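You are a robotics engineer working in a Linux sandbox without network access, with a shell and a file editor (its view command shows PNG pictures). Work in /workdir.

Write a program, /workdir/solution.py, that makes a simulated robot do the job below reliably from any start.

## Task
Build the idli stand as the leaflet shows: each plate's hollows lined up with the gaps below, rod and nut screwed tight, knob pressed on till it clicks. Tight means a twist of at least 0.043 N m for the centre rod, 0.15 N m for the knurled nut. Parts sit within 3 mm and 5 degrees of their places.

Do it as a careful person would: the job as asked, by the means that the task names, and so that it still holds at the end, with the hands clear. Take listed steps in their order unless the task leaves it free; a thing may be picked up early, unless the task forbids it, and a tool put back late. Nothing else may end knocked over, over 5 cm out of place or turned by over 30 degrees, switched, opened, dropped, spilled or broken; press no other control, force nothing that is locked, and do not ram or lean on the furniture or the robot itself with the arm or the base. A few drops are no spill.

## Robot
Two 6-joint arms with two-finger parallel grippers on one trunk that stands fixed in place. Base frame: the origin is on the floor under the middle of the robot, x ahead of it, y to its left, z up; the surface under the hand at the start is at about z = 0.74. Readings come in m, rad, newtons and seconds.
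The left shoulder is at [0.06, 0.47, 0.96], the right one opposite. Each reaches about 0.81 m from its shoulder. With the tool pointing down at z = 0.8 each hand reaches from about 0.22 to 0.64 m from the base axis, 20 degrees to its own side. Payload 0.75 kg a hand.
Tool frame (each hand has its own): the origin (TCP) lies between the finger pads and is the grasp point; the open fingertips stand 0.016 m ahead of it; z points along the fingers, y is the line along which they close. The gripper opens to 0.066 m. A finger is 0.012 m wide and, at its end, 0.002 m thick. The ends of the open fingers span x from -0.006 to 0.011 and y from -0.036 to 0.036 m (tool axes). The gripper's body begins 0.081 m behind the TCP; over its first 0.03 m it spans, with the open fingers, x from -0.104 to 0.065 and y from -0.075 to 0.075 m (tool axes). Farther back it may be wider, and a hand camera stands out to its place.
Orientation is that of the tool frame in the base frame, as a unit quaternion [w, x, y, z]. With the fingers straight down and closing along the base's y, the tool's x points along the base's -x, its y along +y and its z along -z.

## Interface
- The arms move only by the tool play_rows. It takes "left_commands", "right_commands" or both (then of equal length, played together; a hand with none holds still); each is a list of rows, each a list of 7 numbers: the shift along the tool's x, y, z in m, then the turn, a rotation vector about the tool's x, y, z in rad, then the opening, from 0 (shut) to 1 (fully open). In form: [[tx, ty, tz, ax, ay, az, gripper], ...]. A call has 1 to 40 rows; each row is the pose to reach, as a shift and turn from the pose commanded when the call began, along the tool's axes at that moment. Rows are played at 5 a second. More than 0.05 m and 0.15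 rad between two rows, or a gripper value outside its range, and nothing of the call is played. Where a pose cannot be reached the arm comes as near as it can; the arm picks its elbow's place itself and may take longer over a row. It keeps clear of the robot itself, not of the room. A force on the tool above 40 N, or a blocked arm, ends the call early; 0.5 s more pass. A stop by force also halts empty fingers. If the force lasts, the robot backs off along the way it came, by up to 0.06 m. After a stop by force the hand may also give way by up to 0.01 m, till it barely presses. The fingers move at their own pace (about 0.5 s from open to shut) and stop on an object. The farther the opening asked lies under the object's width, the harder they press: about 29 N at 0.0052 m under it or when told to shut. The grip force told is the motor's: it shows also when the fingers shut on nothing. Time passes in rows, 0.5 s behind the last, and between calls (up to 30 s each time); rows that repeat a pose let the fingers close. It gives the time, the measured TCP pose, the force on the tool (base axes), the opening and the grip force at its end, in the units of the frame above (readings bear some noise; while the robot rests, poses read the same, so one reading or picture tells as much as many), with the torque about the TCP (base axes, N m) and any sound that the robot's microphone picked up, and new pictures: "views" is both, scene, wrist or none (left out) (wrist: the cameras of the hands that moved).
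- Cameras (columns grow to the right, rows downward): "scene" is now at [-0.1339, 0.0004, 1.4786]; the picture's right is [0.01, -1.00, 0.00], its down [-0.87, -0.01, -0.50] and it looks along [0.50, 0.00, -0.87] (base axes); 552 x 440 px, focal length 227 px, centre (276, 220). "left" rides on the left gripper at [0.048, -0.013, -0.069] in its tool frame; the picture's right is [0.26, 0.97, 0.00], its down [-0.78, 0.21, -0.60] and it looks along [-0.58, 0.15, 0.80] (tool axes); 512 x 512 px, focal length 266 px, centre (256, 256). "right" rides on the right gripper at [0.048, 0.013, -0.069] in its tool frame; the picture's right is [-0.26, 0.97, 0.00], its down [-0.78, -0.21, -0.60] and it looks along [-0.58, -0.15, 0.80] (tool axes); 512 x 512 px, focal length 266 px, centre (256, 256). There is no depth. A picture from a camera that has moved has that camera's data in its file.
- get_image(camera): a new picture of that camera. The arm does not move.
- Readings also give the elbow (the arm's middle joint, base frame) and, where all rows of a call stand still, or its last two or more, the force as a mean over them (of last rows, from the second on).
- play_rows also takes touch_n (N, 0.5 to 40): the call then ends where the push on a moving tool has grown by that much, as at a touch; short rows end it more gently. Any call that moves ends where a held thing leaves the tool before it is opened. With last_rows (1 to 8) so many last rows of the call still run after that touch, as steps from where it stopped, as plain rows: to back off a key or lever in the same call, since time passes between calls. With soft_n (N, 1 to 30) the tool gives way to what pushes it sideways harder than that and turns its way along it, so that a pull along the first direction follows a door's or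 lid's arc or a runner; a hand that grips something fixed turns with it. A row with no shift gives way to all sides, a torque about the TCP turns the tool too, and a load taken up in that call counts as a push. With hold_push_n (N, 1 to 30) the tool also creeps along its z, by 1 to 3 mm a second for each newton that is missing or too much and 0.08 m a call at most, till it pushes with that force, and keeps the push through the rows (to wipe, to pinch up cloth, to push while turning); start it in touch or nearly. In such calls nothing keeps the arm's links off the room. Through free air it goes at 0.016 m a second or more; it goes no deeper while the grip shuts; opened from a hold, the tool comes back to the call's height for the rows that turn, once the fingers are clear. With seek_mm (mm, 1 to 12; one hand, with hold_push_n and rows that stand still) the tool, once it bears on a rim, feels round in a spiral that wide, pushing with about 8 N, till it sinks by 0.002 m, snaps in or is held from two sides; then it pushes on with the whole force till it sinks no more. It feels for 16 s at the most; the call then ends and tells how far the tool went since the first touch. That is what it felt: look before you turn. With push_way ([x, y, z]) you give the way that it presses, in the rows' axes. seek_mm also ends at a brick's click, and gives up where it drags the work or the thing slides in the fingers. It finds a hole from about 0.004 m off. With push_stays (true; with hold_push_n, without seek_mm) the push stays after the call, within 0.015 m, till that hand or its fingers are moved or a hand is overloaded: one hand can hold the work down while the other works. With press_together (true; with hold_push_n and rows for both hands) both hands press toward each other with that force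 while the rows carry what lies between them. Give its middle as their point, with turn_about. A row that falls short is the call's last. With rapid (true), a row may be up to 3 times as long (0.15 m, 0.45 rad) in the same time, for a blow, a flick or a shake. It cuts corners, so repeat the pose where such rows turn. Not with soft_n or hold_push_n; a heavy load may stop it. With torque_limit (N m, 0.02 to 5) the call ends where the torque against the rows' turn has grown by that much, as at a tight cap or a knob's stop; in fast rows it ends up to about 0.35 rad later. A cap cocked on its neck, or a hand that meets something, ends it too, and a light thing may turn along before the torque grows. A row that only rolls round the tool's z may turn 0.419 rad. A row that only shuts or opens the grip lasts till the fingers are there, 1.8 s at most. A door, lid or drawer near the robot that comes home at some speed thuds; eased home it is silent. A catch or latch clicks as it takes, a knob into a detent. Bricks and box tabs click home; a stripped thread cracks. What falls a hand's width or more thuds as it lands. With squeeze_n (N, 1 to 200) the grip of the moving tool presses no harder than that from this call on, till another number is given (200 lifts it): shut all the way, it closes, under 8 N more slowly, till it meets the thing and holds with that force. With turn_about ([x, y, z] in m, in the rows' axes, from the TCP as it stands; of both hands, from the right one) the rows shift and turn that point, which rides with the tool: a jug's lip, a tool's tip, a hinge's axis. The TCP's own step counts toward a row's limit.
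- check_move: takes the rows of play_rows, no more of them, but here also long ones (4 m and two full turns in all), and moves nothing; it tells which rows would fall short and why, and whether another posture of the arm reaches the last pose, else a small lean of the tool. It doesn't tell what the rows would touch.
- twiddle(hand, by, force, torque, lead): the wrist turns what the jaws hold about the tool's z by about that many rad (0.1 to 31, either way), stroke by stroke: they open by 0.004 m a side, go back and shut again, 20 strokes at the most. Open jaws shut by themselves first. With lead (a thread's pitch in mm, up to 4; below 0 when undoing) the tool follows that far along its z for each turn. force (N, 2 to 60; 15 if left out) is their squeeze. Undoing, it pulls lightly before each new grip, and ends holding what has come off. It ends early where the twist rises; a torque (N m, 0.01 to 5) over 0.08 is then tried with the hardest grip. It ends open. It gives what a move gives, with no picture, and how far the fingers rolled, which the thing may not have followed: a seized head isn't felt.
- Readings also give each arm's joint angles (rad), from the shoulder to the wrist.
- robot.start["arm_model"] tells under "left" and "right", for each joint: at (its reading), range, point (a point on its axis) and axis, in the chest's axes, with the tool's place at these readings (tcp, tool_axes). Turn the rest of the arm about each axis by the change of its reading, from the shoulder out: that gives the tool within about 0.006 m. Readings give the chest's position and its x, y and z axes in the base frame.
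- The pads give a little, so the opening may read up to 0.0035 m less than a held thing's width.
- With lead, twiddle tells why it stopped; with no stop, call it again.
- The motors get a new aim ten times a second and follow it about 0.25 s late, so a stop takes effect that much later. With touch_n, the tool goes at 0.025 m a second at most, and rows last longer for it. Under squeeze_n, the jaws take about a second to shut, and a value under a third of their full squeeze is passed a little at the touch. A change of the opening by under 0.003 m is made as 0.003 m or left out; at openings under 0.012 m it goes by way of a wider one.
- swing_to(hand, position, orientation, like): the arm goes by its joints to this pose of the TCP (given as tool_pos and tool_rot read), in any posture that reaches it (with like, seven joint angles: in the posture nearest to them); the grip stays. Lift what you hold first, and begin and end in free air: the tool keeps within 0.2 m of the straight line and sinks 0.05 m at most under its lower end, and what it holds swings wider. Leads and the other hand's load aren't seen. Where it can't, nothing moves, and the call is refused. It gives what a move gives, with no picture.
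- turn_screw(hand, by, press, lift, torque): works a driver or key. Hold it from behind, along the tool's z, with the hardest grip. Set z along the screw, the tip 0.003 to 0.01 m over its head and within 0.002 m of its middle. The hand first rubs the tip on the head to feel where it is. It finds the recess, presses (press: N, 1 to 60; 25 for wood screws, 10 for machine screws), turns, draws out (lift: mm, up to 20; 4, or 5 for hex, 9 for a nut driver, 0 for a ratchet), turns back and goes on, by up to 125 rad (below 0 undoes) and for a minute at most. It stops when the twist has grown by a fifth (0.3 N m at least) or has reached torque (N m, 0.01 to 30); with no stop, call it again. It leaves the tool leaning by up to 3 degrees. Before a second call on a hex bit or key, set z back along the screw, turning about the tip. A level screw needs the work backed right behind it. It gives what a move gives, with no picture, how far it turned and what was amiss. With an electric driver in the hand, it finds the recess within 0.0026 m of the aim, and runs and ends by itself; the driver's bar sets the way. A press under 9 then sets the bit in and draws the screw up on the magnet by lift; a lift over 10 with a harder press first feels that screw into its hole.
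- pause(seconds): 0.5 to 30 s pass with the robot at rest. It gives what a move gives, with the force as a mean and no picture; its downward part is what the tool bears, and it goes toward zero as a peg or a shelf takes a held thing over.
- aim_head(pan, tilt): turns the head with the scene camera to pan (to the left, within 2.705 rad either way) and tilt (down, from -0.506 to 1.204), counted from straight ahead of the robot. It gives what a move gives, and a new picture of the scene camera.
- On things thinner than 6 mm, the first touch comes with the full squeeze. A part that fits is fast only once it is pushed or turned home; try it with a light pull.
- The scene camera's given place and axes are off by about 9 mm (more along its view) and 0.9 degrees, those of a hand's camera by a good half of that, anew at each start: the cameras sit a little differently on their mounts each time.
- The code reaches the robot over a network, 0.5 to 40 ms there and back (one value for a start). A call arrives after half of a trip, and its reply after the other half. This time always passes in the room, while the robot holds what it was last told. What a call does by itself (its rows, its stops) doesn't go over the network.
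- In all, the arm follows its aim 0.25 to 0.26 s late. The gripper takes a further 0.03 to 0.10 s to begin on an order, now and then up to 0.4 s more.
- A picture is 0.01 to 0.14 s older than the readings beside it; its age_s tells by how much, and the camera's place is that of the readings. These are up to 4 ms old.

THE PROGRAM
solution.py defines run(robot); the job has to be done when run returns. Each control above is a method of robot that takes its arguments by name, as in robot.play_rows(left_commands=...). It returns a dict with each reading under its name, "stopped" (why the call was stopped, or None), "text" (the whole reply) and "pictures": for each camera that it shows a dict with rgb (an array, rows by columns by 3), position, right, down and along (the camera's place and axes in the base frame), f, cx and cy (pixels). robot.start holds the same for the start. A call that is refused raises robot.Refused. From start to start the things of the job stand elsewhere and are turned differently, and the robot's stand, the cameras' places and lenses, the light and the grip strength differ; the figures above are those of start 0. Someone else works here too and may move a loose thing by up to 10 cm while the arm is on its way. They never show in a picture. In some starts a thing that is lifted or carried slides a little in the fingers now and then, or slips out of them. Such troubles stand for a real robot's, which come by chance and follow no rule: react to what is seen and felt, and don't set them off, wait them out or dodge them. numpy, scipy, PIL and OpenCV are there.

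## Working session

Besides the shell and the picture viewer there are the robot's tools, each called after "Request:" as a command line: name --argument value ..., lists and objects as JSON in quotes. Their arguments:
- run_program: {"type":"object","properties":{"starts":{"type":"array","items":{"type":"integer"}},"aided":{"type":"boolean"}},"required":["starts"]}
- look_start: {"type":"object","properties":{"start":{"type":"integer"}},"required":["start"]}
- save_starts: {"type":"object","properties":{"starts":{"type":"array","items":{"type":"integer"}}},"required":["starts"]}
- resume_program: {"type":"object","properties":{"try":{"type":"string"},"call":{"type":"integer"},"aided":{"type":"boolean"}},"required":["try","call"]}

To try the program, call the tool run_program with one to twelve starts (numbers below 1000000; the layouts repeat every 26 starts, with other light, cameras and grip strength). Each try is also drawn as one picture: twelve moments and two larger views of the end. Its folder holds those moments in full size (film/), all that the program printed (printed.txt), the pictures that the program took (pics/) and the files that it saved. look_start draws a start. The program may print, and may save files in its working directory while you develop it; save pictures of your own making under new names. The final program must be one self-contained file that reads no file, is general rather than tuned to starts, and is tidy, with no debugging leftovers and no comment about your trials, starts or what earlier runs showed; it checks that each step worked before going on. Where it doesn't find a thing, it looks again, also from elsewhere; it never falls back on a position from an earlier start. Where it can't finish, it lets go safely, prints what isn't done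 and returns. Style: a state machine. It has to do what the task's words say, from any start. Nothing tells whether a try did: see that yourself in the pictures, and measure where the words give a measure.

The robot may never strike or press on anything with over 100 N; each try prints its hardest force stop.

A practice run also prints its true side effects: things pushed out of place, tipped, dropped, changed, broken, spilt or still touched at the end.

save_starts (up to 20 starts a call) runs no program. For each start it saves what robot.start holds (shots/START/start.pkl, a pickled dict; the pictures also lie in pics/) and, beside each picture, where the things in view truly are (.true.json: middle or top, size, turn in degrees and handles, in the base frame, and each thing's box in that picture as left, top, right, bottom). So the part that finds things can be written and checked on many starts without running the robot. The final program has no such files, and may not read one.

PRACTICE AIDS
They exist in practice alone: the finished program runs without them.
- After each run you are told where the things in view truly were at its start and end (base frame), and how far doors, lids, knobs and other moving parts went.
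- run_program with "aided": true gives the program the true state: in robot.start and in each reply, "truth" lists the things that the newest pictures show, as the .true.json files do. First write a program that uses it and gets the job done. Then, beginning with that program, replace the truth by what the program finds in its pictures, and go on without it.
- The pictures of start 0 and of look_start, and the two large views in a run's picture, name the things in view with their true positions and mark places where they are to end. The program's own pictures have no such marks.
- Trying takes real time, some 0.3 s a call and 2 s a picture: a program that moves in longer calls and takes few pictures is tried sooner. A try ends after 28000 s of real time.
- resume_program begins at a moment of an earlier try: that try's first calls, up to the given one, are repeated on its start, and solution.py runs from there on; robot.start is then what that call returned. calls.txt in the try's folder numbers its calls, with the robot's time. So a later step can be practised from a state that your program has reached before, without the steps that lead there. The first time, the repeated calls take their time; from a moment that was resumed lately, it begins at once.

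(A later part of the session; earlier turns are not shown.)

```bash
cd /workdir && wc -l src/*.py exp/*.py
```

```text
    19 src/00_head.py
   125 src/10_kin.py
    58 src/15_view.py
   248 src/20_arm.py
   139 src/30_calib.py
   180 src/35_parts.py
   130 src/37_fit.py
   112 src/38_find.py
    89 src/40_route.py
   252 src/45_plan.py
   123 src/50_hands.py
   443 src/60_job.py
    10 exp/cal.py
    22 exp/close.py
    29 exp/collect.py
    89 exp/common.py
    20 exp/ctl.py
    22 exp/e1.py
    20 exp/e2.py
    97 exp/log.py
    30 exp/pl.py
     1 exp/res.py
    18 exp/rod.py
    10 exp/step.py
    17 exp/tw.py
     1 exp/v.py
  2304 total
```

```bash
cd /workdir && cat src/00_head.py src/10_kin.py src/15_view.py src/20_arm.py
```

```text
"""Builds the idli stand of the leaflet with two soft-jointed arms."""
import contextlib
import copy
import itertools
from dataclasses import dataclass
from enum import Enum, auto

import cv2
import numpy as np
from scipy import ndimage
from scipy.optimize import least_squares
from scipy.spatial.transform import Rotation

MM = 1e-3
DEG = np.pi / 180
UP = np.array([0.0, 0.0, 1.0])
SIDES = ("left", "right")


# ---------------------------------------------------------------- geometry

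def unit(v):
    return v / (np.linalg.norm(v, axis=-1, keepdims=True) + 1e-12)


def wrap(angle, period=2 * np.pi):
    return (angle + period / 2) % period - period / 2


def rot_y(a):
    c, s = np.cos(a), np.sin(a)
    return np.array([[c, 0, s], [0, 1, 0], [-s, 0, c]])


def rot_z(a):
    c, s = np.cos(a), np.sin(a)
    return np.array([[c, -s, 0], [s, c, 0], [0, 0, 1]])


def rot_of(vector):
    return cv2.Rodrigues(np.asarray(vector, float))[0]


def vector_of(rot):
    return Rotation.from_matrix(rot).as_rotvec()


def angle_between(a, b):
    return float(np.arccos(np.clip(unit(a) @ unit(b), -1, 1)))


def turn_onto(a, b):
    """The smallest rotation that takes direction a to direction b."""
    return rot_of(unit(np.cross(a, b)) * angle_between(a, b))


def heading(angle):
    return np.array([np.cos(angle), np.sin(angle), 0.0])


def bearing(v):
    return float(np.arctan2(v[1], v[0]))


def flat(v):
    """Length of the level part of v."""
    return np.hypot(v[..., 0], v[..., 1])


def at_height(p, z):
    return np.array([p[0], p[1], z])


def tool_rot(yaw, tilt=0.0, roll=0.0):
    """Fingers down, then tipped by tilt so that they point toward yaw."""
    return rot_z(yaw) @ rot_y(np.pi - tilt) @ rot_z(roll)


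# -------------------------------------------------------------- kinematics

SHOULDER = {"left": np.array([0.06, 0.47, 0.96]), "right": np.array([0.06, -0.47, 0.96])}
JOINT_SIGN = {"left": np.array([-1.0, 1, 1, -1, 1, -1]), "right": np.ones(6)}
UPPER_ARM = np.array([0.05955, 0.0, 0.3])
FOREARM, HAND = 0.3, 0.1997
JOINT_MIN = np.array([-2.9, -1.7, 0.45, -2.6, 0.22, -2.9])   # clear of stops and singularities
JOINT_MAX = np.array([2.9, 1.16, 2.9, 2.6, 2.1, 2.9])


def chain(side, q):
    """Tool position and rotation, and a point and the axis of every joint."""
    a = q * JOINT_SIGN[side]
    base = rot_z(a[0])
    upper = base @ rot_y(a[1])
    fore = upper @ rot_y(a[2])
    rolled = fore @ rot_z(a[3])
    rot = rolled @ rot_y(a[4]) @ rot_z(a[5])
    shoulder = SHOULDER[side]
    elbow = shoulder + upper @ UPPER_ARM
    wrist = elbow + fore[:, 2] * FOREARM
    points = np.array([shoulder, shoulder, elbow, wrist, wrist, wrist])
    axes = np.array([UP, base[:, 1], base[:, 1], fore[:, 2], rolled[:, 1], rot[:, 2]])
    return wrist + rot[:, 2] * HAND, rot, points, axes * JOINT_SIGN[side][:, None]


def forward(side, q):
    return chain(side, q)[:2]


def jacobian(side, q, point=np.zeros(3)):
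    """Motion of a point of the tool, and the tool's turn, per joint."""
    pos, rot, points, axes = chain(side, q)
    return np.vstack([np.cross(axes, pos + rot @ point - points).T, axes.T])


def inverse(side, pos, rot):
    """Joint angles with the elbow up and the wrist bent down; None if out of reach."""
    wrist = pos - rot[:, 2] * HAND - SHOULDER[side]
    upper, crank = np.linalg.norm(UPPER_ARM), np.arctan2(UPPER_ARM[0], UPPER_ARM[2])
    cosine = (wrist @ wrist - upper ** 2 - FOREARM ** 2) / (2 * upper * FOREARM)
    if abs(cosine) > 1:
        return None
    bend = np.arccos(cosine)
    lean = np.arctan2(flat(wrist), wrist[2]) - np.arctan2(FOREARM * np.sin(bend), upper + FOREARM * cosine)
    m = (rot_z(bearing(wrist)) @ rot_y(lean + bend)).T @ rot
    q = [bearing(wrist), lean - crank, bend + crank, np.arctan2(m[1, 2], m[0, 2]),
         np.arccos(np.clip(m[2, 2], -1, 1)), np.arctan2(m[2, 1], -m[2, 0])]
    return np.array(q) * JOINT_SIGN[side]


def shoulder_load(side, q):
    """Torque of the arm's own weight about the shoulder, N m."""
    pos, _, points, _ = chain(side, q)
    out = heading(q[0] * JOINT_SIGN[side][0])
    return float((np.array([points[2], points[4], pos]) - points[0]) @ out @ [8.1, 8.1, 3.3])


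def joint_slack(side, q):
    """How far each joint sags under its command, and half the band that friction leaves it."""
    load = shoulder_load(side, q)
    sag = np.array([0, 1.0 + 2.4 * load, 9.0, 0, 1.5, 0]) * 1e-3
    band = np.array([2.2, 4.5 + 1.25 * abs(load), 7.0, 2.5, 3.2, 2.5]) * 1e-3
    return sag, band


# ---------------------------------------------------------------- pictures

def camera_axes(picture):
    u, _, v = np.linalg.svd([picture["right"], picture["down"], picture["along"]])
    return u @ v


def sample(image, pixels):
    """The image's values at these pixel positions."""
    pixels = np.asarray(pixels, np.float32) - 0.5
    grid = pixels.reshape(-1, pixels.shape[-2], 2)
    values = cv2.remap(image, grid[..., 0], grid[..., 1], cv2.INTER_LINEAR, borderMode=cv2.BORDER_REPLICATE)
    return values.reshape(pixels.shape[:-1] + image.shape[2:])


def rising_edges(image, pixels, normals, reach):
    """Along each normal, the offset and the slope of the steepest rise."""
    steps = np.arange(-reach - 1, reach + 1.01, 0.5)
    values = sample(image, pixels[:, None] + normals[:, None] * steps[:, None])
    slopes = values[:, 2:] - values[:, :-2]
    best = slopes[:, 1:-1].argmax(1) + 1
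    before, peak, after = (slopes[np.arange(len(best)), best + k] for k in (-1, 0, 1))
    fraction = np.clip((before - after) / (2 * (before - 2 * peak + after) - 1e-9), -1, 1)
    return steps[best + 1] + 0.5 * fraction, peak


class View:
    """A picture and the pose of its camera."""

    def __init__(self, picture, pos, axes):
        self.rgb = picture["rgb"]
        self.f, self.centre = picture["f"], np.array([picture["cx"], picture["cy"]])
        self.pos, self.axes, self.up = pos, axes, UP
        self.arm = self.q = self.hidden = None
        self.maps = {}

    def project(self, points):
        local = (points - self.pos) @ self.axes.T
        return self.centre + self.f * local[..., :2] / np.maximum(local[..., 2:], 1e-3)

    def shows(self, points, margin=3):
        pixels = self.project(points)
        return np.all((pixels > margin) & (pixels < 2 * self.centre - margin), axis=-1)

    def colours(self):
        """The picture without its camera's colour cast."""
        return (self.rgb * self.arm.gains).astype(np.float32)

    def rays(self, pixels):
        level = (np.asarray(pixels) - self.centre) / self.f
        return level @ self.axes[:2] + self.axes[2]

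    def at_level(self, pixels, z):
        """Where the rays through these pixels meet the height z."""
        rays = self.rays(pixels)
        return self.pos + rays * (z - self.pos[2]) / np.minimum(rays[..., 2:], -1e-3)


# -------------------------------------------------------------------- arms

FULL_OPENING = 0.066
JOINT_STIFFNESS = np.array([43, 265, 227, 10.4, 37, 10.4])     # N m per rad
PLATFORM_FRONT, PLATFORM_TOP = 0.195, 0.845  # of the robot's own base, with the margin that it keeps
GRIP = np.array([0.0035, 0.0, 0.011])        # the spot between the fingertips that holds things
FINGER_BODY = ((0.003, 0.002, 0.011, 0.005), (0.001, 0.004, -0.002, 0.009),
               (-0.003, 0.009, -0.022, 0.017), (-0.006, 0.016, -0.05, 0.027))
HAND_BODY = np.array([[x, y, -0.098, 0.022] for x in (-0.02, 0.007) for y in (-0.058, -0.029, 0, 0.029, 0.058)]
                     + [[-0.088, y, -0.113, 0.023] for y in (-0.008, 0.008)]
                     + [[-0.062, 0, -0.134, 0.025], [0, 0, -0.125, 0.042], [0, 0, -0.16, 0.042], [0, 0, -HAND, 0.045]])


class Trouble(Exception):
    """A step did not go as planned."""


class Arm:
    """One arm, moved in true poses: it makes up for joint offsets, sag and friction."""

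    def __init__(self, robot, side):
        self.robot, self.side = robot, side
        self.offsets = np.zeros(6)           # true joint angles less the readings
        self.base_error = np.zeros(6)        # the shoulder's shift and turn, base frame
        self.mount_error = np.zeros(6)       # the camera's shift and turn, tool frame
        self.opening = FULL_OPENING
        self.trim = np.zeros((2, 6))         # learnt corrections to both edges of the friction band
        self.way = np.zeros(6)               # the edge that each joint is on, from -1 to 1
        self.heard = ""                      # the sounds since this was last cleared
        self.drift = 0                       # calls since the command was last known exactly
        self.free_push = 4.0                 # what friction alone reads as while the arm sinks, N
        self.note(robot.start)
        self.aim = self.q.copy()
        self.command = forward(side, self.q)
        camera = robot.start["pictures"][side]
        pos, rot = self.command
        self.mount = rot.T @ (camera["position"] - pos), camera_axes(camera) @ rot
        self.body = np.vstack([[0.051, self.mount[0][1], -0.082, 0.02], HAND_BODY])
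        self.gains = np.ones(3)              # these undo the camera's colour cast

    def note(self, reply):
        """Take in the readings of a reply."""
        side = self.side
        self.reply = reply
        q = np.delete(np.array(reply[side + "_joint angles"]), 2)
        pos, rot = forward(side, q)
        w, x, y, z = reply[side + "_tool_rot"]
        turn = vector_of(Rotation.from_quat([x, y, z, w]).as_matrix() @ rot.T)
        weight = np.r_[[1 / 0.1e-3] * 3, [1 / 0.8e-3] * 3, [1 / 0.8e-3] * 6]
        rows = np.vstack([jacobian(side, q), np.eye(6)]) * weight[:, None]
        miss = np.r_[reply[side + "_tool_pos"] - pos, turn, np.zeros(6)] * weight
        self.q = q + np.linalg.lstsq(rows, miss, rcond=None)[0]
        self.pos, self.rot = self.pose_at(self.q)
        self.gap = reply[side + "_finger_gap"]
        shoulder = jacobian(side, self.q)[:, 1]
        force = reply.get(side + "_mean force", reply[side + "_wrist_force"])
        self.push = shoulder @ np.r_[force, reply[side + "_ft_torque"]] / shoulder[2]
        self.heard += str(reply.get("heard", ""))
        return reply

    def links_at(self, q):
        """At these readings: the true places of the elbow, the wrist and the tool, and the tool's rotation."""
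        pos, rot, points, _ = chain(self.side, q + self.offsets)
        tilt, shoulder = rot_of(self.base_error[3:]), SHOULDER[self.side]
        return (np.array([points[2], points[4], pos]) - shoulder) @ tilt.T + shoulder + self.base_error[:3], tilt @ rot

    def pose_at(self, q):
        places, rot = self.links_at(q)
        return places[2], rot

    def joints_for(self, pos, rot):
        """The readings at which the tool truly has this pose; None if out of reach."""
        tilt, shoulder = rot_of(self.base_error[3:]), SHOULDER[self.side]
        q = inverse(self.side, (pos - shoulder - self.base_error[:3]) @ tilt + shoulder, tilt.T @ rot)
        if q is None:
            return None
        q = q - self.offsets
        return q if np.all(q > JOINT_MIN) and np.all(q < JOINT_MAX) and self.clears_platform(q, pos) else None

    def clears_platform(self, q, pos=None):
        """Whether the hand, as the robot reckons it, keeps off the robot's base."""
        if pos is not None and (pos[0] > PLATFORM_FRONT + 0.27 or pos[2] > PLATFORM_TOP + 0.1):
            return True
        pos, rot = forward(self.side, q)
        beyond = np.maximum(pos + self.body[:, :3] @ rot.T - [PLATFORM_FRONT, np.inf, PLATFORM_TOP], 0)
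        return bool(np.all(np.linalg.norm(beyond, axis=1) > self.body[:, 3]))

    def point(self, local):
        """Where a point that rides with the tool is now."""
        return self.pos + self.rot @ local

    def sync(self):
        """Make the command a known one again, where the arm stands."""
        sag, _ = joint_slack(self.side, self.q)
        q = self.q - sag
        pos, rot = forward(self.side, q)
        x, y, z, w = Rotation.from_matrix(rot).as_quat()
        with contextlib.suppress(self.robot.Refused):
            self.note(self.robot.swing_to(hand=self.side, position=pos.tolist(), orientation=[w, x, y, z],
                                          like=np.insert(q, 2, 0).tolist()))
            self.command, self.drift = (pos, rot), 0
        self.aim, self.way[:], self.trim[:] = self.q.copy(), 0, 0

    def send(self, poses, **options):
        """Play commanded poses as rows, split where they are too long."""
        steps = [self.command]
        for pos, rot in poses:
            p0, r0 = steps[-1]
            shift, turn = np.linalg.norm(pos - p0), vector_of(r0.T @ rot)
            most = 0.41 if shift + flat(turn) < 1e-6 else 0.14
            count = int(max(shift / 0.047, np.linalg.norm(turn) / most)) + 1
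            steps += [(p0 + (pos - p0) * t, r0 @ rot_of(turn * t)) for t in np.arange(1, count) / count] + [(pos, rot)]
        for first in range(1, len(steps), 40):
            pos, rot = self.command
            rows = [[*(rot.T @ (p - pos)).tolist(), *vector_of(rot.T @ r).tolist(),
                     float(np.clip(self.opening / FULL_OPENING, 0, 1))] for p, r in steps[first:first + 40]]
            reply = self.note(self.robot.play_rows(**{self.side + "_commands": rows}, **options))
            self.command, self.drift = steps[first:first + 40][-1], self.drift + 1
            if reply["stopped"]:
                self.command = forward(self.side, self.q)
                self.sync()
                if "torque grew" in reply["text"]:
                    break
                raise Trouble("the %s arm was stopped: %s" % (self.side, reply["stopped"]))
        return reply

    def command_for(self, q):
        sag, band = joint_slack(self.side, q)
        trim = (self.trim[0] * (1 - self.way) + self.trim[1] * (1 + self.way)) / 2
        return forward(self.side, q - sag + band * self.way + trim)

    def follow(self, path, hold=1, **options):
        """Go through these joint readings, one a row."""
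        poses = []
        for q in path:
            self.way = np.clip(self.way + (q - self.aim) / 0.6e-3, -1, 1)
            self.aim = q
            poses.append(self.command_for(q))
        return self.send(poses + poses[-1:] * hold, **options)

    def learn(self, gain=0.7):
        """After a move through free air: correct the band's edges by what the joints fell short."""
        if np.abs(self.aim - self.q).max() > 0.15:
            self.sync()
            raise Trouble("the %s arm fell short" % self.side)
        miss = gain * np.clip(self.aim - self.q, -0.015, 0.015)
        self.trim[0] += miss * (self.way < -0.99)
        self.trim[1] += miss * (self.way > 0.99)
        self.aim = self.q.copy()

    def joint_path(self, start, goal, step=0.028):
        """Rows of a move that is straight in the joints."""
        poses = [forward(self.side, start + (goal - start) * t) for t in np.linspace(0, 1, 9)]
        shift = max(np.linalg.norm(a[0] - b[0]) for a, b in zip(poses, poses[1:]))
        turn = max(np.linalg.norm(vector_of(a[1].T @ b[1])) for a, b in zip(poses, poses[1:]))
        count = int(8 * max(shift / step, turn / (3.4 * step), np.abs(goal - start).max() / (40 * step))) + 1
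        return [start + (goal - start) * (k + 1) / count for k in range(count)]

    def line_path(self, start, pos, rot, step=0.02):
        """Rows of a straight move of the tool; None if it leaves the reach."""
        p0, r0 = self.pose_at(start)
        turn = vector_of(r0.T @ rot)
        count = int(max(np.linalg.norm(pos - p0) / step, np.linalg.norm(turn) / (4 * step))) + 1
        path = [start]
        for t in np.arange(1, count + 1) / count:
            q = self.joints_for(p0 + (pos - p0) * t, r0 @ rot_of(turn * t))
                return None
            path.append(q)
        return path[1:]

    def line(self, pos, rot, step=0.02, hold=1, free=True, **options):
        path = self.line_path(self.aim, pos, rot, step)
        if path is None:
            raise Trouble("a straight move is out of reach")
        before = self.q
        reply = self.follow(path, hold, **options)
        if free:
            if self.q[1] - before[1] > 0.004:
                self.free_push = self.push
            self.learn()
        return reply

    def settle(self, pos, rot, within=(0.6 * MM, 0.6 * MM, 1.0 * MM), point=np.zeros(3), tries=8):
        """Bring the tool, and this point of it above all, onto a pose by small steps that spare reversals."""
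        within, pos = np.asarray(within), pos + rot @ point
        for _ in range(tries):
            miss = pos - self.point(point)
            if np.all(np.abs(miss) < within):
                break
            weight = np.r_[2 / within, [1 / (0.5 * DEG)] * 3]
            rows = jacobian(self.side, self.q + self.offsets, point) * weight[:, None]
            wanted = np.r_[miss, vector_of(rot @ self.rot.T)] * weight
            ease = np.full(6, 10e-3)
            band = joint_slack(self.side, self.q)[1]
            for _ in range(3):
                step = np.linalg.lstsq(np.vstack([rows, np.diag(1 / ease)]), np.r_[wanted, np.zeros(6)], rcond=None)[0]
                ease = np.where(step * self.way < 0, np.minimum(ease, 2e-5 / band), ease)
            moving = np.abs(step) > 0.5e-3
            turned = moving & (np.sign(step) != self.way)
            self.way = np.where(moving, np.sign(step), self.way)
            self.trim[(self.way > 0).astype(int), range(6)] -= 0.1 * band * self.way * turned
            self.aim = self.q + step * moving
            self.follow([self.aim])
            self.learn()
        return pos - self.point(point)

    def grip(self, opening, rows=3, **options):
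        self.opening = opening
        return self.send([self.command] * rows, **options)

    def bear_down(self, force, q):
        """Stay at these readings and press down on what the tool holds or touches."""
        sag, band = joint_slack(self.side, q)
        lean = jacobian(self.side, q + self.offsets)[:3].T @ (-force * UP) / JOINT_STIFFNESS
        lean[1] += band[1] * (force > 0)
        self.way[:], self.aim = 0, q.copy()
        return self.send([forward(self.side, q - sag + self.trim.mean(0) * [0, 1, 1, 0, 0, 0] + lean)] * 2)

    @property
    def rolled(self):
        """How far the wrist is rolled; more screws in."""
        return self.q[5] * JOINT_SIGN[self.side][5]

    def roll(self, angle, step=0.4, **options):
        pos, rot = self.command
        count = int(abs(angle) / step) + 1
        reply = self.send([(pos, rot @ rot_z(angle * (k + 1) / count)) for k in range(count)], **options)
        self.aim = np.r_[self.aim[:5], self.q[5]]
        return reply

    def camera_at(self, q):
        pos, rot = self.pose_at(q)
        place, axes = self.camera_in_tool()
        return pos + rot @ place, axes @ rot.T

    def camera_in_tool(self):
        return self.mount[0] + self.mount_error[:3], rot_of(self.mount_error[3:]) @ self.mount[1]

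    def look(self):
        """Hold still and take a picture."""
        picture = self.send([self.command], views="wrist")["pictures"][self.side]
        view = View(picture, *self.camera_at(self.q))
        view.arm, view.q = self, self.q.copy()
        view.hidden = finger_mask(view, self.gap)
        return view
```

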